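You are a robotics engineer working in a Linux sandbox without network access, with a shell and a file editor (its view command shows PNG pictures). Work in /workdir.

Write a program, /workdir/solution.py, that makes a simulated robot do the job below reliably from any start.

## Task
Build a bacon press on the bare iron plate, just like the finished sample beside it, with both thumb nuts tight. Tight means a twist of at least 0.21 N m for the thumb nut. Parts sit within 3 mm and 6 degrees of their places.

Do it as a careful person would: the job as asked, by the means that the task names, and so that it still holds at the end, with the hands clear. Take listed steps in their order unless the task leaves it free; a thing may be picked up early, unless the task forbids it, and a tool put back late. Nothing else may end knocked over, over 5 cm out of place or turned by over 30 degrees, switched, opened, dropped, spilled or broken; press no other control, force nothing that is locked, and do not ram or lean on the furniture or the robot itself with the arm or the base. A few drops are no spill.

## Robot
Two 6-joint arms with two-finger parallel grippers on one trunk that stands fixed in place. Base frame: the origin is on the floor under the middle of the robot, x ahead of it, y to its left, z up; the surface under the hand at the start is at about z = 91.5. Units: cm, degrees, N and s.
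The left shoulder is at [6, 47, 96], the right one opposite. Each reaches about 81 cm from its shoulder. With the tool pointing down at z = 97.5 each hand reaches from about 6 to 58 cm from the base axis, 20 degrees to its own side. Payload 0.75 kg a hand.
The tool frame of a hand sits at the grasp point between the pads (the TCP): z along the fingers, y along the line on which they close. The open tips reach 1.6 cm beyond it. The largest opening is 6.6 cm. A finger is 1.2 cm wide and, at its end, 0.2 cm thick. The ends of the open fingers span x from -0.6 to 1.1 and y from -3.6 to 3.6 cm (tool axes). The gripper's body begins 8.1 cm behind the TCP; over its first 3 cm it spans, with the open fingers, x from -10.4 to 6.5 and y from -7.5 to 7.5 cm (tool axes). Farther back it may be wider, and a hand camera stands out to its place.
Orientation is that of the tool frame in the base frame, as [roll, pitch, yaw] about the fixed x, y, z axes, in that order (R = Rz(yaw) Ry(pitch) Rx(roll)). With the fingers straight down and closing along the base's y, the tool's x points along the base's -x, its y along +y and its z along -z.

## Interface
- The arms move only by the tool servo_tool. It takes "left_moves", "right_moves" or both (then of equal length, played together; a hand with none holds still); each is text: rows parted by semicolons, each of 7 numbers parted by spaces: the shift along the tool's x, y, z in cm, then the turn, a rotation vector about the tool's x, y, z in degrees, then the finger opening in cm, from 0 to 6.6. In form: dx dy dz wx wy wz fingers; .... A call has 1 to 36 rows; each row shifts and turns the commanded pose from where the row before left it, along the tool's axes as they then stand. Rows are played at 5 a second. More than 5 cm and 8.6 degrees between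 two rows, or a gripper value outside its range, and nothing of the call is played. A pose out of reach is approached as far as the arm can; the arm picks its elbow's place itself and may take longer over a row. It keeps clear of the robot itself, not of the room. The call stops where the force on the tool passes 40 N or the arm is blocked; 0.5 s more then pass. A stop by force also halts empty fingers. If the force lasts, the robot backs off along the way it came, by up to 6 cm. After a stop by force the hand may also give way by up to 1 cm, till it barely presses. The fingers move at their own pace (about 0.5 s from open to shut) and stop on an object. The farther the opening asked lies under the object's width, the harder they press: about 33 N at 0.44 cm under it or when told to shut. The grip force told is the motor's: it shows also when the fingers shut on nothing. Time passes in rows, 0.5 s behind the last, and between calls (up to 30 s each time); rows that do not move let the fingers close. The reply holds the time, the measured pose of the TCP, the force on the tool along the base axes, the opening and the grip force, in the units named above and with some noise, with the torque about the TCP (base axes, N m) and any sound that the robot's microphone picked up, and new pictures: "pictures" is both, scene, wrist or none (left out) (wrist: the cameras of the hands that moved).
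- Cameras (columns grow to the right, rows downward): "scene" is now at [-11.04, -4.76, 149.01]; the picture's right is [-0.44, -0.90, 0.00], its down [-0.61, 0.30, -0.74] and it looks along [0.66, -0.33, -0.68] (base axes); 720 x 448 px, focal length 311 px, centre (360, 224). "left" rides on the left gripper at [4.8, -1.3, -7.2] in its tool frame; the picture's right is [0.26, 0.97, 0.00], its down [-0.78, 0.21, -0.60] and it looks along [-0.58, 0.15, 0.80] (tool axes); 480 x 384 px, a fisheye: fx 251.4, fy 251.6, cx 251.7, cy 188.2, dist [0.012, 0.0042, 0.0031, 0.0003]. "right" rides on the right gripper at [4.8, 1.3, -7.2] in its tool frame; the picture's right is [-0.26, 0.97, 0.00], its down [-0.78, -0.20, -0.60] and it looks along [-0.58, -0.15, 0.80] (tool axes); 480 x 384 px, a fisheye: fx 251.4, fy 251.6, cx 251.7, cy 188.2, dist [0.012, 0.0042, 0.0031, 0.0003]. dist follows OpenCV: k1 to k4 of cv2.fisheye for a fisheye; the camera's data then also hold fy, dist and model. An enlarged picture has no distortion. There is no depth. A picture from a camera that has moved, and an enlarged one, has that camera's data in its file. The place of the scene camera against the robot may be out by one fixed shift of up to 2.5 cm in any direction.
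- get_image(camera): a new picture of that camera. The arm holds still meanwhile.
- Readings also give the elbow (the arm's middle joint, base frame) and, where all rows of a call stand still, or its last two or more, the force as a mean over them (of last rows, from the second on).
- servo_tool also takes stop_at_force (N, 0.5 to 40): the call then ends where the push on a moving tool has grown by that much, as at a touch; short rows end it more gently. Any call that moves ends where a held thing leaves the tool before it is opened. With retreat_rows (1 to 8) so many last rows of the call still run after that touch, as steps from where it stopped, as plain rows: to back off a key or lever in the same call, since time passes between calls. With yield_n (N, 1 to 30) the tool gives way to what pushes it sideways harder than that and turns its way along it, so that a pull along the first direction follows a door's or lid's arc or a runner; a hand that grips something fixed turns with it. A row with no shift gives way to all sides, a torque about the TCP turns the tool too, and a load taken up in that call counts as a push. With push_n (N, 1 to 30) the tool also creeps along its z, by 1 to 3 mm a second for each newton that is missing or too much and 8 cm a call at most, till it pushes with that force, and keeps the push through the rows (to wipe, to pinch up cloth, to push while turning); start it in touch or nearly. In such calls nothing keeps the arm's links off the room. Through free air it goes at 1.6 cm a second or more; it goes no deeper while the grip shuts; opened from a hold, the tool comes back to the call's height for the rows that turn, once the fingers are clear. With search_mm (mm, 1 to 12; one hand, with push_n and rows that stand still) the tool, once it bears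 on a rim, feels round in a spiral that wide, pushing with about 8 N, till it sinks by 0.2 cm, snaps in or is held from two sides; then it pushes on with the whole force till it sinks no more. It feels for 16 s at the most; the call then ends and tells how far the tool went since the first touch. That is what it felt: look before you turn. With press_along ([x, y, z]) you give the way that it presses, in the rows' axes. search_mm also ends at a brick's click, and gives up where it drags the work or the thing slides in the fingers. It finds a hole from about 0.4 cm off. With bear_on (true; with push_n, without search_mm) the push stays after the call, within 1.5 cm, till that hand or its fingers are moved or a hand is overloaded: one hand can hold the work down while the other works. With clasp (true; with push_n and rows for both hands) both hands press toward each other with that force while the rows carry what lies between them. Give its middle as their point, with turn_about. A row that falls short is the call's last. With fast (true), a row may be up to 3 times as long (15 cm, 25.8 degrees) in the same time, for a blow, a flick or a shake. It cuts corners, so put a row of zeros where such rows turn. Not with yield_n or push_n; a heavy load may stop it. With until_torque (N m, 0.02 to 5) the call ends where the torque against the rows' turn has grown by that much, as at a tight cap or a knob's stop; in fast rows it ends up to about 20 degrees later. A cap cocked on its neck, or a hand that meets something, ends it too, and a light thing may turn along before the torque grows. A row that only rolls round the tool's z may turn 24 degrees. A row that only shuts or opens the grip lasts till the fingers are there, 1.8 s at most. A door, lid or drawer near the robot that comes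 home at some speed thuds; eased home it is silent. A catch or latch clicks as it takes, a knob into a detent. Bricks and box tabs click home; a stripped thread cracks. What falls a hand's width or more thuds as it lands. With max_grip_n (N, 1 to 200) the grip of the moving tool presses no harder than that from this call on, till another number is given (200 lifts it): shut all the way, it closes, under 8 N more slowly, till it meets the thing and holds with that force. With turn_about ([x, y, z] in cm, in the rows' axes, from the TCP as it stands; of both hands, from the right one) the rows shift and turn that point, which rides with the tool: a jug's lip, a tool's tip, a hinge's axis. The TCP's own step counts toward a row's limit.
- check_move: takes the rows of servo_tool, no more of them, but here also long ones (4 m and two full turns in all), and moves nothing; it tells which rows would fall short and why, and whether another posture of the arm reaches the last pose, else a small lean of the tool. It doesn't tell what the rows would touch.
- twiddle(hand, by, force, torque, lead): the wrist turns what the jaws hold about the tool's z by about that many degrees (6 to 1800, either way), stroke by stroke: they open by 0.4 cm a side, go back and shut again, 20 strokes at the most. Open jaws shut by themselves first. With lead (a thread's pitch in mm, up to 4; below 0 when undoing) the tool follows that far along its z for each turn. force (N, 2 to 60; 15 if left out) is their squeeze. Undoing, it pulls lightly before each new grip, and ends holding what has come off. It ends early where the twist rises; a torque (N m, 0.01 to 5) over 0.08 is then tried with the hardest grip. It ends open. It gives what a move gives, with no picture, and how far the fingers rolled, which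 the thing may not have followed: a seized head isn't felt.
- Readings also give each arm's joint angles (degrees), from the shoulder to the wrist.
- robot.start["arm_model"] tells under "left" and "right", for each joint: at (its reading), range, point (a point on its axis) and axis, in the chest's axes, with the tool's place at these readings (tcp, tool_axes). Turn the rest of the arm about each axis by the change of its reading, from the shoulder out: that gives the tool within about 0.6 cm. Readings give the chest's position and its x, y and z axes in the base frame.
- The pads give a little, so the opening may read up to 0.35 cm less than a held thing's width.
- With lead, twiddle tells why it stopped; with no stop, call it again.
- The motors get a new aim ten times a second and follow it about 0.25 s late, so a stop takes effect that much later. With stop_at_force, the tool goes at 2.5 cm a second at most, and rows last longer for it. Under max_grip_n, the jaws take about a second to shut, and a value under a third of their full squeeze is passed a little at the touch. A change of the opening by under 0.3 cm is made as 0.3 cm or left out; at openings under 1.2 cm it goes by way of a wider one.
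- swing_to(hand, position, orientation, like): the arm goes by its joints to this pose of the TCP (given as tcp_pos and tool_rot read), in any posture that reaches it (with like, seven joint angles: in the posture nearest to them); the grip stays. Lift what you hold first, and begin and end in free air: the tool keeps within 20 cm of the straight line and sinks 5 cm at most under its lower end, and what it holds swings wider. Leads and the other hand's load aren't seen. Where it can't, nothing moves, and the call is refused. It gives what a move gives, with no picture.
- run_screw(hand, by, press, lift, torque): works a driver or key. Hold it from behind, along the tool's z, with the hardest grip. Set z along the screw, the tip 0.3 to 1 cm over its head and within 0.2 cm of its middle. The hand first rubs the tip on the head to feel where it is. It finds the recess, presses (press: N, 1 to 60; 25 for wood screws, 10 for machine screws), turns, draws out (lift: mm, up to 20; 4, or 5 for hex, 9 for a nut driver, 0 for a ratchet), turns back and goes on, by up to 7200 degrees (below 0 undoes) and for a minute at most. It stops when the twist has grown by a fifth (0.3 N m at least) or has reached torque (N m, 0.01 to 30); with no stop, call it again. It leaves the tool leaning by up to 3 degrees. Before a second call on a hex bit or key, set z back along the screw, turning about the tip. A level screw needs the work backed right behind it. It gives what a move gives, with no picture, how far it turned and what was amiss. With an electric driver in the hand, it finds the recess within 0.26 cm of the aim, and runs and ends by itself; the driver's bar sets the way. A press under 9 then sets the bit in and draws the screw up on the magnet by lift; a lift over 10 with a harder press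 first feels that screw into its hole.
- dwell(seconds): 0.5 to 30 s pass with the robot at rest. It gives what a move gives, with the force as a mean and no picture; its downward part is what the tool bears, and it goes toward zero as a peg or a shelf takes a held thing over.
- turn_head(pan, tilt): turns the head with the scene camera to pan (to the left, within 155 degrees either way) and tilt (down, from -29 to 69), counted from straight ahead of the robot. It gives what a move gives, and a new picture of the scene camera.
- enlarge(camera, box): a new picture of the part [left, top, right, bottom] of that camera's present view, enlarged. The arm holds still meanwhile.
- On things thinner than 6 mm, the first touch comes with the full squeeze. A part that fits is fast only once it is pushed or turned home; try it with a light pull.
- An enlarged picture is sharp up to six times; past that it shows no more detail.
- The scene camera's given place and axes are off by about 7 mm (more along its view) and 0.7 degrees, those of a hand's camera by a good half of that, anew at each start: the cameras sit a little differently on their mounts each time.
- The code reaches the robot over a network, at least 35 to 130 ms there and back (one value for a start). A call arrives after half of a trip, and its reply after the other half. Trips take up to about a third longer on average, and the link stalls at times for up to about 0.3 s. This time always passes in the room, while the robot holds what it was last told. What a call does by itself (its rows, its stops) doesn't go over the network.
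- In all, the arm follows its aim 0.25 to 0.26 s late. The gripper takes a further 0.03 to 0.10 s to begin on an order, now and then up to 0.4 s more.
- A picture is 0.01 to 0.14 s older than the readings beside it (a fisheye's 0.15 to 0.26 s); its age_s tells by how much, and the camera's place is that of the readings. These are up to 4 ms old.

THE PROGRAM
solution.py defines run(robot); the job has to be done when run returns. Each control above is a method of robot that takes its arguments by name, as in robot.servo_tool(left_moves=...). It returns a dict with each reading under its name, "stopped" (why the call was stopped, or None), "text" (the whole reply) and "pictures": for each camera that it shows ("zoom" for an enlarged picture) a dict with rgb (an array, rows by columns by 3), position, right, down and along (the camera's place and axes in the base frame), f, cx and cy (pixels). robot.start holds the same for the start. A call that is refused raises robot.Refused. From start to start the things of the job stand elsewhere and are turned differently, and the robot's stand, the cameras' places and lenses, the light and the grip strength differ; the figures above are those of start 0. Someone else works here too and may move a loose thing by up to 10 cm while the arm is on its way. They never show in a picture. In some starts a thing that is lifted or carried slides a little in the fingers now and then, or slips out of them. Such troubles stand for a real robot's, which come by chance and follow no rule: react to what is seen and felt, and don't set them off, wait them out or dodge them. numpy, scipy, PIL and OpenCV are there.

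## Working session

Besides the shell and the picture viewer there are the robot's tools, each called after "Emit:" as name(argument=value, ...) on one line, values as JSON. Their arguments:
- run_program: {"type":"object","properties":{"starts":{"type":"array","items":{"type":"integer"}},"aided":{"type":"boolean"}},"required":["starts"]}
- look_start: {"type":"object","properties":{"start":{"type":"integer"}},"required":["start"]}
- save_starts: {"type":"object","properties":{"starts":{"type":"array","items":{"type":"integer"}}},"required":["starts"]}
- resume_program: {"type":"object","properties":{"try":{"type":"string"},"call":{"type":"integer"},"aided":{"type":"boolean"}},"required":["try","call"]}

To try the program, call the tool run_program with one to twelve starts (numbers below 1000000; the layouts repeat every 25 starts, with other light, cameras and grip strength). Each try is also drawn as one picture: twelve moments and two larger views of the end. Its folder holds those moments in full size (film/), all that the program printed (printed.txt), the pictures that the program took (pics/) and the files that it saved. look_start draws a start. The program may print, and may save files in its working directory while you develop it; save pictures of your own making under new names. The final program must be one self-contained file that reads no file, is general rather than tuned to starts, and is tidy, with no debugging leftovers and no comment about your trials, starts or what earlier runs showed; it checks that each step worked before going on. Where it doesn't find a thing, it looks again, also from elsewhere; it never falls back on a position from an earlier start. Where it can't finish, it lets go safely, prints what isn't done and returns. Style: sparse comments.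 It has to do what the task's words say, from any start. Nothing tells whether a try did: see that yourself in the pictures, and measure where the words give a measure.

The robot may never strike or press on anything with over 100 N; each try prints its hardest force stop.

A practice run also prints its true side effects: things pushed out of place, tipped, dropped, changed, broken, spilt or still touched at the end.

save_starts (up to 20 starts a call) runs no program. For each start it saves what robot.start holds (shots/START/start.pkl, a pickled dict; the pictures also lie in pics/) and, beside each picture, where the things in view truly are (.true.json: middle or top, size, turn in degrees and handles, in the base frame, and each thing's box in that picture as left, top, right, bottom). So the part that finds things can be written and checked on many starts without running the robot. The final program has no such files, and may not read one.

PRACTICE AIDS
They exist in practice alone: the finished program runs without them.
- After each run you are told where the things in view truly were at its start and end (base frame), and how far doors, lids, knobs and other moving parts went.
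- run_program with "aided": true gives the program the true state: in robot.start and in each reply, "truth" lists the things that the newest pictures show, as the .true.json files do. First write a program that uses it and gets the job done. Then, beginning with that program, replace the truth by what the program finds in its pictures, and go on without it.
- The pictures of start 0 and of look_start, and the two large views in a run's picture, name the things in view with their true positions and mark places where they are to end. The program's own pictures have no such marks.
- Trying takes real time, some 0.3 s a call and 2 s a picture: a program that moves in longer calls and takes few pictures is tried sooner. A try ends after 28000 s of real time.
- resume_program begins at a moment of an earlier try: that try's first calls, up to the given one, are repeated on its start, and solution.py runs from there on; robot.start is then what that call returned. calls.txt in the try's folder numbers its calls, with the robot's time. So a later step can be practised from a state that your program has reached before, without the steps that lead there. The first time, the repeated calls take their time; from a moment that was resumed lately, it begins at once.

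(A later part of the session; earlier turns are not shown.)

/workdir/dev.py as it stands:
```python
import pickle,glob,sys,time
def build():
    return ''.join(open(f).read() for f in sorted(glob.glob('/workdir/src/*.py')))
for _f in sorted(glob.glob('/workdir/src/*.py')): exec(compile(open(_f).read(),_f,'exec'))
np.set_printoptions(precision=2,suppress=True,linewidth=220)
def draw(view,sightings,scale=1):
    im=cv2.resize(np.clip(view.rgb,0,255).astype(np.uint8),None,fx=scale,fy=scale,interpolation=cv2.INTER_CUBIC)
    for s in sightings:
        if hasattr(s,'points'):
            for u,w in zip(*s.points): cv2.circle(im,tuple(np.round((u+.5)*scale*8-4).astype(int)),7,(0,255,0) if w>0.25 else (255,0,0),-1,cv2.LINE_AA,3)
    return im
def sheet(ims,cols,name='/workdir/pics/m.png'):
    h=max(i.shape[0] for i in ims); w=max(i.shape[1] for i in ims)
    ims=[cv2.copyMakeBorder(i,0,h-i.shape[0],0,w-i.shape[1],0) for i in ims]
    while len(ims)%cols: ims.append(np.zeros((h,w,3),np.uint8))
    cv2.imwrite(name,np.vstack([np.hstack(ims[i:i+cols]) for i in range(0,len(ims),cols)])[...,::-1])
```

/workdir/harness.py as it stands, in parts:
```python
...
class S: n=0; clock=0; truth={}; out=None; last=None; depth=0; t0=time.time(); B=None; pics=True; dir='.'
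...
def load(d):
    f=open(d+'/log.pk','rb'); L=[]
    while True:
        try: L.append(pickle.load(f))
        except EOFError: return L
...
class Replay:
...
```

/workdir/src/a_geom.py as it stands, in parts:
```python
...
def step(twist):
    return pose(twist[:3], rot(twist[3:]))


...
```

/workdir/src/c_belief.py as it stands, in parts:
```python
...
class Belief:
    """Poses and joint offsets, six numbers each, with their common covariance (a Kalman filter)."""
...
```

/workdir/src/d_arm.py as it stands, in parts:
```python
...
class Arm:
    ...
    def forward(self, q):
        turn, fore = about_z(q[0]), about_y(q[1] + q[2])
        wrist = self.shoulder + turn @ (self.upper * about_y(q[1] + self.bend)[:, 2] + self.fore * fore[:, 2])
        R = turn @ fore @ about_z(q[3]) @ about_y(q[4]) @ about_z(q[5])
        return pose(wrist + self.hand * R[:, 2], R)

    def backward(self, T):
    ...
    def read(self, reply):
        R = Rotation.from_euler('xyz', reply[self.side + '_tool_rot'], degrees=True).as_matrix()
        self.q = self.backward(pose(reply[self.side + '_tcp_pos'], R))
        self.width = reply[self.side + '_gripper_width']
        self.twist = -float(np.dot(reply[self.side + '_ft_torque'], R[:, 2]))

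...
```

Emit:
run_program(starts=[1,2,3,4,5,7,9,12,15,16,17,21], aided=true)

```text
start 1: the program ran to its end; ended at 103 s after 67 calls; force stops 6, the hardest at 40 N; side effects: bp weight is still touched; picture: runs/016_start1/film.png
truly, at the start (base frame, cm): bacon press plate middle [45.6, -12.1, 96.9], turned -94.0 degrees; press weight middle [44.0, 8.4, 92.1], turned -96.0 degrees; copper heat shield middle [34.2, 10.4, 92.0], turned -78.0 degrees; walnut grip middle [44.7, -29.9, 92.5], turned -112.0 degrees; steel spacer middle [45.9, -41.1, 93.2], turned 27.0 degrees; brass ferrule middle [38.7, -45.6, 92.3], turned 34.0 degrees; steel spacer middle [33.3, -22.2, 93.2], turned -97.0 degrees; brass ferrule middle [59.3, -20.7, 92.3], turned -179.0 degrees; thumb nut middle [34.1, -1.1, 92.2], turned 125.0 degrees; thumb nut middle [34.5, -11.1, 92.2], turned -50.0 degrees
truly, at the end (base frame, cm): bacon press plate middle [42.5, -24.5, 96.9], turned -84.0 degrees; press weight middle [41.8, 5.5, 92.1], turned -96.0 degrees; copper heat shield middle [34.2, 10.4, 92.0], turned -78.0 degrees; walnut grip middle [53.0, -43.5, 92.5], turned 46.0 degrees; steel spacer middle [45.9, -41.1, 93.2], turned 27.0 degrees; brass ferrule middle [38.7, -45.6, 92.3], turned 34.0 degrees; steel spacer middle [33.3, -22.2, 93.2], turned -97.0 degrees; brass ferrule middle [59.3, -20.7, 92.3], turned -179.0 degrees; thumb nut middle [34.1, -1.1, 92.2], turned 125.0 degrees; thumb nut middle [34.5, -11.1, 92.2], turned -50.0 degrees; finished sample press middle [56.5, 7.5, 97.1], turned -90.0 degrees; serving platter middle [78.0, -1.0, 92.9], turned -90.0 degrees
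Setback: the right arm stopped (stopped in row 4 (right hand): the force on the tool passed its limit at 40 N 
Setback: the right arm stopped (stopped in row 4 (right hand): the force on the tool passed its limit at 40 N 
Setback: the right arm stopped (stopped in row 4 (right hand): the force on the tool passed its limit at 40 N 
Setback: the right arm stopped (stopped in row 4 (right hand): the force on the tool passed its limit at 40 N 
Setback: the right arm stopped (stopped in row 4 (right hand): the force on the tool passed its limit at 40 N 
Setback: the right arm stopped (stopped in row 4 (right hand): the force on the tool passed its limit at 40 N 
                           ~~~~~~^^
  File "/workdir/src/h_build.py", line 287, in work
    raise Hopeless('too many setbacks')
dev.Hopeless: too many setbacks

start 2: the program ran to its end; ended at 1 s after 2 calls; force stops 0; side effects: none; picture: runs/016_start2/film.png
truly, at the start (base frame, cm): bacon press plate middle [54.6, -0.7, 96.9], turned -172.0 degrees; press weight middle [50.8, 20.3, 92.1], turned -81.0 degrees; copper heat shield middle [42.8, 18.0, 92.0], turned 91.0 degrees; walnut grip middle [59.1, -19.4, 92.5], turned -96.0 degrees; steel spacer middle [41.4, 3.2, 93.2], turned -69.0 degrees; brass ferrule middle [51.7, -18.1, 92.3], turned 85.0 degrees; steel spacer middle [46.4, -17.6, 93.2], turned 158.0 degrees; brass ferrule middle [55.9, -34.3, 92.3], turned 111.0 degrees; thumb nut middle [38.8, -1.1, 92.2], turned -1.0 degrees; thumb nut middle [40.8, -10.5, 92.2], turned 26.0 degrees; finished sample press middle [61.5, 17.5, 97.1], turned -90.0 degrees
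truly, at the end (base frame, cm): bacon press plate middle [54.6, -0.7, 96.9], turned -172.0 degrees; press weight middle [50.8, 20.3, 92.1], turned -81.0 degrees; copper heat shield middle [42.8, 18.0, 92.0], turned 91.0 degrees; walnut grip middle [59.1, -19.4, 92.5], turned -96.0 degrees; steel spacer middle [41.4, 3.2, 93.2], turned -69.0 degrees; brass ferrule middle [51.7, -18.1, 92.3], turned 85.0 degrees; steel spacer middle [46.4, -17.6, 93.2], turned 158.0 degrees; brass ferrule middle [55.9, -34.3, 92.3], turned 111.0 degrees; thumb nut middle [38.8, -1.1, 92.2], turned -1.0 degrees; thumb nut middle [40.8, -10.5, 92.2], turned 26.0 degrees; finished sample press middle [61.5, 17.5, 97.1], turned -90.0 degrees

           ~~~~~~~~~~~~^^
Refused: 6.61 is not a number from 0 to 6.6

start 3: the program ran to its end; ended at 193 s after 142 calls; force stops 3, the hardest at 40 N; side effects: bp weight is still touched; picture: runs/016_start3/film.png
truly, at the start (base frame, cm): bacon press plate middle [50.0, -4.9, 96.9], turned -180.0 degrees; press weight middle [44.4, 9.6, 92.1], turned -105.0 degrees; copper heat shield middle [33.5, 15.4, 92.0], turned -84.0 degrees; walnut grip middle [48.2, -21.6, 92.5], turned -67.0 degrees; steel spacer middle [37.0, -14.2, 93.2], turned 173.0 degrees; brass ferrule middle [46.1, -34.6, 92.3], turned 71.0 degrees; steel spacer middle [61.1, -20.2, 93.2], turned -150.0 degrees; brass ferrule middle [33.1, -18.7, 92.3], turned -130.0 degrees; thumb nut middle [37.0, 3.7, 92.2], turned -92.0 degrees; thumb nut middle [36.5, -1.7, 92.2], turned -119.0 degrees
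truly, at the end (base frame, cm): bacon press plate middle [40.5, -23.8, 96.9], turned -131.0 degrees; press weight middle [43.3, 7.9, 92.1], turned -105.0 degrees; copper heat shield middle [33.5, 15.4, 92.0], turned -84.0 degrees; walnut grip middle [51.8, -41.8, 92.5], turned -135.0 degrees; steel spacer middle [31.2, -21.4, 92.4], turned 95.0 degrees; brass ferrule middle [55.0, -30.1, 92.3], turned 64.0 degrees; steel spacer middle [61.1, -20.2, 93.2], turned -150.0 degrees; brass ferrule middle [41.9, -40.1, 92.3], turned -164.0 degrees; thumb nut middle [37.0, 3.7, 92.2], turned -92.0 degrees; thumb nut middle [36.5, -1.7, 92.2], turned -119.0 degrees; finished sample press middle [56.5, 12.5, 97.1], turned -90.0 degrees; serving platter middle [78.0, 4.0, 92.9], turned -90.0 degrees
Setback: the ferrule is not where it was.
Setback: the right arm stopped (stopped in row 5 (right hand): the held thing left the tool; the commanded pos
Setback: the right arm stopped (stopped in row 3 (right hand): the held thing left the tool; the commanded pos
Setback: the right arm stopped (stopped in row 5 (right hand): the force on the tool passed its limit at 40 N 
Setback: the right arm stopped (stopped in row 4 (right hand): the force on the tool passed its limit at 40 N 
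Setback: the right arm stopped (stopped in row 4 (right hand): the force on the tool passed its limit at 40 N 
                           ~~~~~~^^
  File "/workdir/src/h_build.py", line 287, in work
    raise Hopeless('too many setbacks')
dev.Hopeless: too many setbacks

start 4: the program ran to its end; ended at 1 s after 2 calls; force stops 0; side effects: none; picture: runs/016_start4/film.png
truly, at the start (base frame, cm): bacon press plate middle [45.4, -8.0, 96.9], turned -89.0 degrees; press weight middle [42.0, 13.3, 92.1], turned -94.0 degrees; copper heat shield middle [34.2, 11.0, 92.0], turned -83.0 degrees; walnut grip middle [48.1, -29.7, 92.5], turned -86.0 degrees; steel spacer middle [58.7, -13.2, 93.2], turned 5.0 degrees; brass ferrule middle [34.5, -13.7, 92.3], turned 39.0 degrees; steel spacer middle [39.5, -38.9, 93.2], turned 27.0 degrees; brass ferrule middle [41.9, -33.0, 92.3], turned -61.0 degrees; thumb nut middle [31.4, -4.7, 92.2], turned 120.0 degrees; thumb nut middle [36.1, -22.0, 92.2], turned -81.0 degrees
truly, at the end (base frame, cm): bacon press plate middle [45.4, -8.0, 96.9], turned -89.0 degrees; press weight middle [42.0, 13.3, 92.1], turned -94.0 degrees; copper heat shield middle [34.2, 11.0, 92.0], turned -83.0 degrees; walnut grip middle [48.1, -29.7, 92.5], turned -86.0 degrees; steel spacer middle [58.7, -13.2, 93.2], turned 5.0 degrees; brass ferrule middle [34.5, -13.7, 92.3], turned 39.0 degrees; steel spacer middle [39.5, -38.9, 93.2], turned 27.0 degrees; brass ferrule middle [41.9, -33.0, 92.3], turned -61.0 degrees; thumb nut middle [31.4, -4.7, 92.2], turned 120.0 degrees; thumb nut middle [36.1, -22.0, 92.2], turned -81.0 degrees

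           ~~~~~~~~~~~~^^
Refused: 6.61 is not a number from 0 to 6.6

start 5: the program ran to its end; ended at 1 s after 2 calls; force stops 0; side effects: none; picture: runs/016_start5/film.png
truly, at the start (base frame, cm): bacon press plate middle [44.2, -2.7, 96.9], turned -84.0 degrees; press weight middle [44.6, 19.3, 92.1], turned 78.0 degrees; copper heat shield middle [35.4, 18.7, 92.0], turned -106.0 degrees; walnut grip middle [43.0, -21.7, 92.5], turned -97.0 degrees; steel spacer middle [49.3, -32.8, 93.2], turned 38.0 degrees; brass ferrule middle [60.9, -3.0, 92.3], turned -157.0 degrees; steel spacer middle [33.2, -14.1, 93.2], turned -34.0 degrees; brass ferrule middle [43.1, -33.0, 92.3], turned 27.0 degrees; thumb nut middle [35.3, 3.2, 92.2], turned 174.0 degrees; thumb nut middle [30.0, -1.1, 92.2], turned -101.0 degrees
truly, at the end (base frame, cm): bacon press plate middle [44.2, -2.7, 96.9], turned -84.0 degrees; press weight middle [44.6, 19.3, 92.1], turned 78.0 degrees; copper heat shield middle [35.4, 18.7, 92.0], turned -106.0 degrees; walnut grip middle [43.0, -21.7, 92.5], turned -97.0 degrees; steel spacer middle [49.3, -32.8, 93.2], turned 38.0 degrees; brass ferrule middle [60.9, -3.0, 92.3], turned -157.0 degrees; steel spacer middle [33.2, -14.1, 93.2], turned -34.0 degrees; brass ferrule middle [43.1, -33.0, 92.3], turned 27.0 degrees; thumb nut middle [35.3, 3.2, 92.2], turned 174.0 degrees; thumb nut middle [30.0, -1.1, 92.2], turned -101.0 degrees

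           ~~~~~~~~~~~~^^
Refused: 6.61 is not a number from 0 to 6.6

start 7: the program ran to its end; ended at 876 s after 662 calls; force stops 3, the hardest at 40 N; side effects: none; picture: runs/016_start7/film.png
truly, at the start (base frame, cm): bacon press plate middle [52.5, 2.3, 96.9], turned -154.0 degrees; press weight middle [43.5, 19.5, 92.1], turned -76.0 degrees; copper heat shield middle [32.9, 27.1, 92.0], turned 79.0 degrees; walnut grip middle [46.4, -17.0, 92.5], turned -125.0 degrees; steel spacer middle [45.4, -26.8, 93.2], turned 40.0 degrees; brass ferrule middle [35.1, 2.7, 92.3], turned -128.0 degrees; steel spacer middle [31.9, -11.2, 93.2], turned 15.0 degrees; brass ferrule middle [35.9, -30.2, 92.3], turned 147.0 degrees; thumb nut middle [29.7, 17.0, 92.2], turned -5.0 degrees; thumb nut middle [38.7, -4.2, 92.2], turned 32.0 degrees; finished sample press middle [56.5, 22.5, 97.1], turned -90.0 degrees
truly, at the end (base frame, cm): bacon press plate middle [39.0, -23.2, 96.9], turned -122.0 degrees; press weight middle [39.1, -23.3, 93.3], turned 58.0 degrees; copper heat shield middle [39.0, -23.2, 97.0], turned -122.0 degrees; walnut grip middle [39.0, -23.3, 100.1], turned -122.0 degrees; steel spacer middle [41.6, -19.3, 95.6], turned 50.0 degrees; brass ferrule middle [41.6, -19.2, 98.3], turned -147.0 degrees; steel spacer middle [36.5, -27.2, 95.6], turned -4.0 degrees; brass ferrule middle [36.5, -27.2, 98.3], turned 147.0 degrees; thumb nut middle [41.6, -19.3, 101.8], turned -67.0 degrees; thumb nut middle [36.5, -27.2, 101.8], turned 90.0 degrees; finished sample press middle [56.5, 22.5, 97.1], turned -90.0 degrees
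Setback: the right arm stopped (stopped in row 4 (right hand): the force on the tool passed its limit at 40 N 
Setback: the right arm stopped (stopped in row 4 (right hand): the force on the tool passed its limit at 40 N 
Setback: the right arm stopped (stopped in row 4 (right hand): the force on the tool passed its limit at 40 N 
Setback: the fingers missed the nut.
Setback: the fingers missed the nut.

start 9: the program ran to its end; ended at 956 s after 736 calls; force stops 0; side effects: none; picture: runs/016_start9/film.png
truly, at the start (base frame, cm): bacon press plate middle [49.6, -7.1, 96.9], turned -91.0 degrees; press weight middle [51.8, 15.7, 92.1], turned -89.0 degrees; copper heat shield middle [41.0, 14.4, 92.0], turned -96.0 degrees; walnut grip middle [50.8, -25.7, 92.5], turned -108.0 degrees; steel spacer middle [59.5, -12.8, 93.2], turned -165.0 degrees; brass ferrule middle [41.9, -40.3, 92.3], turned -54.0 degrees; steel spacer middle [49.7, -35.9, 93.2], turned -157.0 degrees; brass ferrule middle [41.7, -30.0, 92.3], turned -112.0 degrees; thumb nut middle [38.5, 1.6, 92.2], turned 111.0 degrees; thumb nut middle [38.9, -21.9, 92.2], turned -35.0 degrees
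truly, at the end (base frame, cm): bacon press plate middle [46.7, -30.7, 96.9], turned -91.0 degrees; press weight middle [46.7, -30.8, 93.3], turned -90.0 degrees; copper heat shield middle [46.7, -30.8, 97.0], turned -91.0 degrees; walnut grip middle [46.7, -30.8, 100.1], turned -91.0 degrees; steel spacer middle [46.8, -26.1, 95.6], turned -172.0 degrees; brass ferrule middle [46.7, -35.4, 98.3], turned -53.0 degrees; steel spacer middle [46.7, -35.4, 95.6], turned 172.0 degrees; brass ferrule middle [46.8, -26.1, 98.3], turned -118.0 degrees; thumb nut middle [46.8, -26.0, 101.8], turned 45.0 degrees; thumb nut middle [46.6, -35.4, 101.8], turned 148.0 degrees
Setback: the nut does not go on the stud.
Setback: the fingers missed the nut.
Setback: the fingers missed the nut.

start 12: the program ran to its end; ended at 345 s after 264 calls; force stops 6, the hardest at 40 N; side effects: bp weight is still touched; picture: runs/016_start12/film.png
truly, at the start (base frame, cm): bacon press plate middle [47.7, 2.8, 96.9], turned -79.0 degrees; press weight middle [45.8, 23.2, 92.1], turned -87.0 degrees; copper heat shield middle [34.3, 23.0, 92.0], turned -88.0 degrees; walnut grip middle [40.4, -18.4, 92.5], turned -121.0 degrees; steel spacer middle [36.6, -28.0, 93.2], turned -55.0 degrees; brass ferrule middle [33.9, 0.5, 92.3], turned -79.0 degrees; steel spacer middle [44.1, -29.7, 93.2], turned 117.0 degrees; brass ferrule middle [48.7, -20.0, 92.3], turned 58.0 degrees; thumb nut middle [39.8, 15.9, 92.2], turned 88.0 degrees; thumb nut middle [34.7, -6.0, 92.2], turned -134.0 degrees; finished sample press middle [56.5, 22.5, 97.1], turned -90.0 degrees
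truly, at the end (base frame, cm): bacon press plate middle [42.2, -22.3, 96.9], turned -66.0 degrees; press weight middle [42.3, -22.1, 101.0], turned -66.0 degrees; copper heat shield middle [34.3, 23.0, 92.0], turned -88.0 degrees; walnut grip middle [44.9, -49.4, 92.5], turned -157.0 degrees; steel spacer middle [41.0, -43.4, 93.2], turned -81.0 degrees; brass ferrule middle [33.9, 0.5, 92.3], turned -79.0 degrees; steel spacer middle [52.9, -39.3, 93.2], turned 103.0 degrees; brass ferrule middle [53.0, -53.2, 92.3], turned 19.0 degrees; thumb nut middle [39.8, 15.9, 92.2], turned 88.0 degrees; thumb nut middle [34.0, -6.2, 92.2], turned -135.0 degrees; finished sample press middle [56.5, 22.5, 97.1], turned -90.0 degrees
Setback: the right arm stopped (stopped in row 4 (right hand): the force on the tool passed its limit at 40 N 
Setback: the right arm stopped (stopped in row 4 (right hand): the force on the tool passed its limit at 40 N 
Setback: the right arm stopped (stopped in row 4 (right hand): the force on the tool passed its limit at 40 N 
Setback: the right arm stopped (stopped in row 4 (right hand): the force on the tool passed its limit at 40 N 
Setback: the right arm stopped (stopped in row 4 (right hand): the force on the tool passed its limit at 40 N 
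Setback: the right arm stopped (stopped in row 11 (right hand): the force on the tool passed its limit at 40 N
                           ~~~~~~^^
  File "/workdir/src/h_build.py", line 287, in work
    raise Hopeless('too many setbacks')
dev.Hopeless: too many setbacks

start 15: the program ran to its end; ended at 103 s after 68 calls; force stops 5, the hardest at 40 N; side effects: bp weight is still touched; picture: runs/016_start15/film.png
truly, at the start (base frame, cm): bacon press plate middle [46.4, -12.1, 96.9], turned -90.0 degrees; press weight middle [44.9, 7.7, 92.1], turned -92.0 degrees; copper heat shield middle [35.5, 9.2, 92.0], turned 105.0 degrees; walnut grip middle [59.3, -23.0, 92.5], turned -74.0 degrees; steel spacer middle [42.4, -37.7, 93.2], turned -109.0 degrees; brass ferrule middle [55.4, -7.5, 92.3], turned 61.0 degrees; steel spacer middle [48.9, -41.4, 93.2], turned -26.0 degrees; brass ferrule middle [34.4, -25.0, 92.3], turned -135.0 degrees; thumb nut middle [35.0, -2.3, 92.2], turned -139.0 degrees; thumb nut middle [36.7, -10.7, 92.2], turned -43.0 degrees
truly, at the end (base frame, cm): bacon press plate middle [43.7, -24.4, 96.9], turned -79.0 degrees; press weight middle [41.4, -2.7, 92.3], turned -93.0 degrees; copper heat shield middle [35.4, 9.2, 92.0], turned 104.0 degrees; walnut grip middle [59.3, -23.0, 92.5], turned -74.0 degrees; steel spacer middle [42.4, -37.7, 93.2], turned -109.0 degrees; brass ferrule middle [55.4, -7.5, 92.3], turned 61.0 degrees; steel spacer middle [48.9, -41.4, 93.2], turned -26.0 degrees; brass ferrule middle [34.4, -25.0, 92.3], turned -135.0 degrees; thumb nut middle [35.0, -2.3, 92.2], turned -139.0 degrees; thumb nut middle [36.7, -10.7, 92.2], turned -43.0 degrees; finished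 sample press middle [56.5, 7.5, 97.1], turned -90.0 degrees; serving platter middle [78.0, -1.0, 92.9], turned -90.0 degrees
Setback: the weight is not where it was.
Setback: the right arm stopped (stopped in row 4 (right hand): the force on the tool passed its limit at 40 N 
Setback: the right arm stopped (stopped in row 3 (right hand): the force on the tool passed its limit at 40 N 
Setback: the right arm stopped (stopped in row 3 (right hand): the force on the tool passed its limit at 40 N 
Setback: the right arm stopped (stopped in row 3 (right hand): the force on the tool passed its limit at 40 N 
Setback: the right arm stopped (stopped in row 4 (right hand): the force on the tool passed its limit at 40 N 
                           ~~~~~~^^
  File "/workdir/src/h_build.py", line 287, in work
    raise Hopeless('too many setbacks')
dev.Hopeless: too many setbacks

start 16: the program ran to its end; ended at 629 s after 499 calls; force stops 1, the hardest at 41 N; side effects: none; picture: runs/016_start16/film.png
truly, at the start (base frame, cm): bacon press plate middle [57.3, 4.3, 96.9], turned -176.0 degrees; press weight middle [48.3, 26.1, 92.1], turned 130.0 degrees; copper heat shield middle [37.9, 27.9, 92.0], turned 86.0 degrees; walnut grip middle [41.5, -17.7, 92.5], turned -118.0 degrees; steel spacer middle [40.9, 7.9, 93.2], turned 176.0 degrees; brass ferrule middle [53.9, -5.1, 92.3], turned 7.0 degrees; steel spacer middle [62.3, -17.8, 93.2], turned -4.0 degrees; brass ferrule middle [40.8, 15.4, 92.3], turned 76.0 degrees; thumb nut middle [46.6, 15.1, 92.2], turned 114.0 degrees; thumb nut middle [36.1, -2.3, 92.2], turned -125.0 degrees; finished sample press middle [61.5, 22.5, 97.1], turned -90.0 degrees
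truly, at the end (base frame, cm): bacon press plate middle [43.8, -30.3, 96.9], turned -120.0 degrees; press weight middle [43.9, -30.4, 93.3], turned -121.0 degrees; copper heat shield middle [43.8, -30.2, 97.0], turned -120.0 degrees; walnut grip middle [43.2, -40.8, 92.9], turned -173.0 degrees; steel spacer middle [46.2, -26.2, 95.6], turned 139.0 degrees; brass ferrule middle [41.5, -34.3, 98.3], turned -15.0 degrees; steel spacer middle [41.5, -34.4, 95.6], turned -15.0 degrees; brass ferrule middle [46.3, -26.2, 98.3], turned 28.0 degrees; thumb nut middle [46.6, 15.1, 92.2], turned 114.0 degrees; thumb nut middle [36.1, -2.3, 92.2], turned -125.0 degrees
Setback: the fingers do not get down to the weight.
Setback: the fingers missed the shield.
Setback: the right arm stopped (stopped in row 8 (right hand): the held thing left the tool; the commanded pos
Setback: no grip can be reached.
Setback: no grip can be reached.
Setback: no grip can be reached.
                           ~~~~~~^^
  File "/workdir/src/h_build.py", line 287, in work
    raise Hopeless('too many setbacks')
dev.Hopeless: too many setbacks

start 17: the program ran to its end; ended at 985 s after 674 calls; force stops 0; side effects: none; picture: runs/016_start17/film.png
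truly, at the start (base frame, cm): bacon press plate middle [45.0, 4.0, 96.9], turned -90.0 degrees; press weight middle [44.3, 25.3, 92.1], turned -93.0 degrees; copper heat shield middle [36.4, 22.8, 92.0], turned -92.0 degrees; walnut grip middle [53.1, -13.5, 92.5], turned -60.0 degrees; steel spacer middle [52.9, 7.4, 93.2], turned -145.0 degrees; brass ferrule middle [39.3, -22.2, 92.3], turned -25.0 degrees; steel spacer middle [38.9, -8.0, 93.2], turned -44.0 degrees; brass ferrule middle [44.5, -17.6, 92.3], turned -117.0 degrees; thumb nut middle [29.6, 15.5, 92.2], turned 119.0 degrees; thumb nut middle [34.2, 5.0, 92.2], turned 32.0 degrees; finished sample press middle [56.5, 22.5, 97.1], turned -90.0 degrees
truly, at the end (base frame, cm): bacon press plate middle [37.1, -20.0, 96.9], turned -92.0 degrees; press weight middle [37.1, -20.1, 93.3], turned -92.0 degrees; copper heat shield middle [37.0, -20.0, 97.0], turned -92.0 degrees; walnut grip middle [37.2, -20.1, 100.1], turned -92.0 degrees; steel spacer middle [37.2, -15.4, 95.6], turned 152.0 degrees; brass ferrule middle [37.3, -15.3, 98.3], turned -17.0 degrees; steel spacer middle [37.0, -24.7, 95.6], turned -144.0 degrees; brass ferrule middle [36.9, -24.7, 98.3], turned -115.0 degrees; thumb nut middle [37.0, -24.7, 101.8], turned 19.0 degrees; thumb nut middle [37.2, -15.3, 101.8], turned -31.0 degrees; finished sample press middle [56.5, 22.5, 97.1], turned -90.0 degrees
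Setback: the right arm stopped (stopped in row 3 (right hand): the held thing left the tool; the commanded pos
Setback: the fingers missed the nut.

start 21: the program ran to its end; ended at 755 s after 590 calls; force stops 0; side effects: none; picture: runs/016_start21/film.png
truly, at the start (base frame, cm): bacon press plate middle [46.9, -16.9, 96.9], turned -81.0 degrees; press weight middle [46.0, 5.5, 92.1], turned -98.0 degrees; copper heat shield middle [35.8, 4.8, 92.0], turned -98.0 degrees; walnut grip middle [50.3, -35.6, 92.5], turned -118.0 degrees; steel spacer middle [36.4, -19.3, 93.2], turned 161.0 degrees; brass ferrule middle [39.5, -35.4, 92.3], turned -44.0 degrees; steel spacer middle [58.4, -22.7, 93.2], turned -47.0 degrees; brass ferrule middle [37.9, -30.7, 92.3], turned -95.0 degrees; thumb nut middle [35.0, -12.3, 92.2], turned -169.0 degrees; thumb nut middle [35.6, -25.4, 92.2], turned -145.0 degrees
truly, at the end (base frame, cm): bacon press plate middle [49.6, -32.9, 96.9], turned -88.0 degrees; press weight middle [49.6, -32.9, 93.3], turned -88.0 degrees; copper heat shield middle [49.6, -32.9, 97.0], turned -88.0 degrees; walnut grip middle [49.6, -32.9, 100.1], turned 92.0 degrees; steel spacer middle [49.8, -37.6, 95.6], turned 123.0 degrees; brass ferrule middle [49.4, -28.3, 98.3], turned -166.0 degrees; steel spacer middle [49.4, -28.2, 95.6], turned -56.0 degrees; brass ferrule middle [49.8, -37.6, 98.3], turned -178.0 degrees; thumb nut middle [49.8, -37.6, 101.8], turned 118.0 degrees; thumb nut middle [49.4, -28.3, 101.8], turned 137.0 degrees
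Setback: the weight is not where it was.
Setback: the fingers missed the nut.
Setback: the fingers missed the nut.
```

```bash
cd /workdir; cat > t10.py <<'E'
from harness import *
S.out=open('/dev/null','w')
d=sys.argv[1]; lo,hi=map(int,sys.argv[2:4])
L=load(d); robot=Replay(d); B=Belief(); arms={s:Arm(robot,s,B) for s in ('left','right')}
cmd={s:a.forward(a.q) for s,a in arms.items()}
for n,name,k,r in L:
    if name!='servo_tool': continue
    side='left' if 'left_moves' in k else 'right'; a=arms[side]; q0=a.q; a.read(r); os=[a.backward(cmd[side])]
    for row in k[side+'_moves'].split(';'):
        v=np.array(row.split(),float); cmd[side]=cmd[side]@step(np.r_[v[:3],v[3:6]*DEG]); os.append(a.backward(cmd[side]))
    if r['stopped']: cmd[side]=a.forward(a.q)
    if lo<=n<=hi:
        print(n,side,'from',(q0/DEG).round(1),'to',(a.q/DEG).round(1),'F',r[side+'_force'],r[side+'_ft_torque'],'w',a.width,(r['stopped'] or '')[:60])
        if r['stopped']:
            for o in os[:7]: print('      ',(o/DEG).round(1))
E
python t10.py runs/016_start1 58 64; python t10.py runs/016_start15 60 65 | head -24; grep -n STOPPED runs/016_start{7,12,3}/dev.txt | cut -c1-100
```

```text
58 right from [ 46.6  39.4  60.6  36.   49.6 -52.6] to [ 47.4  43.7  56.2  35.2  49.  -51.3] F [-14.2, -16.2, -0.7] [-0.11, 0.24, 0.13] w 6.56 
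60 right from [ 47.4  43.7  56.2  35.2  49.  -51.3] to [ 47.8  45.4  54.2  35.   48.9 -50.6] F [-14.7, -16.1, 0.1] [-0.19, 0.12, 0.17] w 6.56 
61 right from [ 47.8  45.4  54.2  35.   48.9 -50.6] to [ 47.8  45.5  54.1  35.1  48.9 -50.7] F [-14.0, -15.3, 0.2] [-0.2, -0.06, -0.01] w 5.19 
62 right from [ 47.8  45.5  54.1  35.1  48.9 -50.7] to [ 47.9  44.4  55.6  34.1  49.4 -50.1] F [-16.0, -19.5, -4.0] [-0.05, 0.08, -0.08] w 5.19 stopped in row 4 (right hand): the force on the tool passed 
       [ 47.8  45.6  54.1  35.6  48.3 -51.1]
       [ 47.8  43.   54.6  35.3  48.8 -50.8]
       [ 47.8  40.3  55.2  35.   49.2 -50.5]
       [ 47.8  38.9  56.5  34.9  49.4 -50.4]
       [ 47.8  37.4  57.6  34.8  49.6 -50.2]
       [ 47.8  36.1  58.8  34.6  49.9 -49.9]
       [ 47.8  36.1  58.8  34.6  49.9 -49.9]
63 right from [ 47.9  44.4  55.6  34.1  49.4 -50.1] to [ 47.8  43.5  56.9  33.9  49.7 -50.2] F [-16.5, -18.5, -5.2] [-0.01, -0.02, -0.07] w 5.19 stopped in row 4 (right hand): the force on the tool passed 
       [ 47.9  44.4  55.6  34.1  49.4 -50.1]
       [ 47.9  41.5  56.3  33.9  49.6 -49.9]
       [ 47.9  38.5  57.1  33.8  49.9 -49.7]
       [ 47.9  36.4  58.8  33.6  50.3 -49.3]
       [ 47.9  34.3  60.2  33.3  50.9 -48.8]
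       [ 47.9  32.4  61.5  32.9  51.5 -48.3]
       [ 47.9  30.4  62.6  32.5  52.2 -47.7]
64 right from [ 47.8  43.5  56.9  33.9  49.7 -50.2] to [ 47.8  42.3  58.8  33.7  49.8 -50.3] F [-14.8, -17.0, -2.6] [-0.13, 0.0, -0.08] w 5.19 stopped in row 4 (right hand): the force on the tool passed 
       [ 47.8  43.5  56.9  33.9  49.7 -50.2]
       [ 47.8  40.5  57.7  33.7  50.1 -49.9]
       [ 47.8  37.5  58.4  33.5  50.4 -49.6]
       [ 47.8  35.3  60.   33.2  51.  -49.1]
       [ 47.8  33.1  61.4  32.8  51.6 -48.6]
       [ 47.8  31.   62.6  32.4  52.4 -47.9]
       [ 47.8  29.   63.6  32.   53.3 -47.2]
60 right from [ 43.2  35.9  59.9  23.5  64.6 -51.2] to [ 43.8  38.9  58.8  23.6  63.  -51.2] F [-14.7, -13.9, -0.8] [-0.29, 0.17, 0.12] w 6.59 
62 right from [ 43.8  38.9  58.8  23.6  63.  -51.2] to [ 44.2  39.9  58.8  24.2  61.8 -51.2] F [-2.7, -2.6, 3.3] [-0.25, 0.15, 0.12] w 6.59 
63 right from [ 44.2  39.9  58.8  24.2  61.8 -51.2] to [ 44.2  39.9  58.7  24.2  61.7 -51.3] F [-2.3, -3.6, 5.0] [0.27, 0.14, 0.07] w 5.18 
64 right from [ 44.2  39.9  58.7  24.2  61.7 -51.3] to [ 44.3  38.   61.4  23.3  62.6 -50.9] F [-15.3, -16.1, -6.0] [0.06, 0.07, 0.01] w 5.18 stopped in row 4 (right hand): the force on the tool passed 
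       [ 44.3  39.7  59.4  24.8  61.3 -51.7]
       [ 44.3  34.9  60.   24.2  61.9 -50.8]
       [ 44.3  33.4  61.2  24.1  62.2 -50.7]
       [ 44.3  32.   62.3  24.   62.5 -50.5]
       [ 44.3  30.6  63.3  23.9  62.9 -50.4]
       [ 44.3  30.6  63.3  23.9  62.9 -50.4]
65 right from [ 44.3  38.   61.4  23.3  62.6 -50.9] to [ 44.3  37.2  62.6  22.9  63.3 -50.1] F [-7.8, -7.9, -1.3] [-0.24, 0.29, 0.05] w 5.18 stopped in row 3 (right hand): the force on the tool passed 
       [ 44.3  38.   61.4  23.3  62.6 -50.9]
       [ 44.3  32.5  62.7  23.1  63.3 -50.2]
       [ 44.3  30.6  63.8  22.9  64.1 -49.8]
       [ 44.3  28.8  64.7  22.8  65.  -49.4]
       [ 44.3  27.   65.5  22.6  65.9 -48.9]
       [ 44.3  25.3  66.1  22.4  67.  -48.5]
       [ 44.3  23.7  66.6  22.2  68.1 -48. ]
runs/016_start7/dev.txt:218: 187 249.9  STOPPED stopped in row 4 (right hand): the force on the tool
runs/016_start7/dev.txt:222: 188 251.1  STOPPED stopped in row 4 (right hand): the force on the tool
runs/016_start7/dev.txt:226: 189 252.3  STOPPED stopped in row 4 (right hand): the force on the tool
runs/016_start7/dev.txt:584: 511 640.8   STOPPED stopped in row 1 (right hand): the held thing left 
runs/016_start7/dev.txt:611: 539 690.0  STOPPED stopped in row 12 (right hand): the torque grew by t
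runs/016_start7/dev.txt:695: 620 804.5   STOPPED stopped in row 3 (right hand): the held thing left 
runs/016_start7/dev.txt:727: 654 866.8  STOPPED stopped in row 12 (right hand): the torque grew by t
runs/016_start12/dev.txt:218: 180 254.3  STOPPED stopped in row 4 (right hand): the force on the too
runs/016_start12/dev.txt:222: 181 255.5  STOPPED stopped in row 4 (right hand): the force on the too
runs/016_start12/dev.txt:226: 182 256.6  STOPPED stopped in row 4 (right hand): the force on the too
runs/016_start12/dev.txt:230: 183 257.8  STOPPED stopped in row 4 (right hand): the force on the too
runs/016_start12/dev.txt:234: 184 259.1  STOPPED stopped in row 4 (right hand): the force on the too
runs/016_start12/dev.txt:319: 264 345.1  STOPPED stopped in row 11 (right hand): the force on the to
runs/016_start3/dev.txt:54:  37  51.0   STOPPED stopped in row 5 (right hand): the held thing left t
runs/016_start3/dev.txt:99:  74  97.5   STOPPED stopped in row 3 (right hand): the held thing left t
runs/016_start3/dev.txt:172: 140 190.3  STOPPED stopped in row 5 (right hand): the force on the tool
runs/016_start3/dev.txt:176: 141 191.5  STOPPED stopped in row 4 (right hand): the force on the tool
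runs/016_start3/dev.txt:180: 142 192.8  STOPPED stopped in row 4 (right hand): the force on the tool
```

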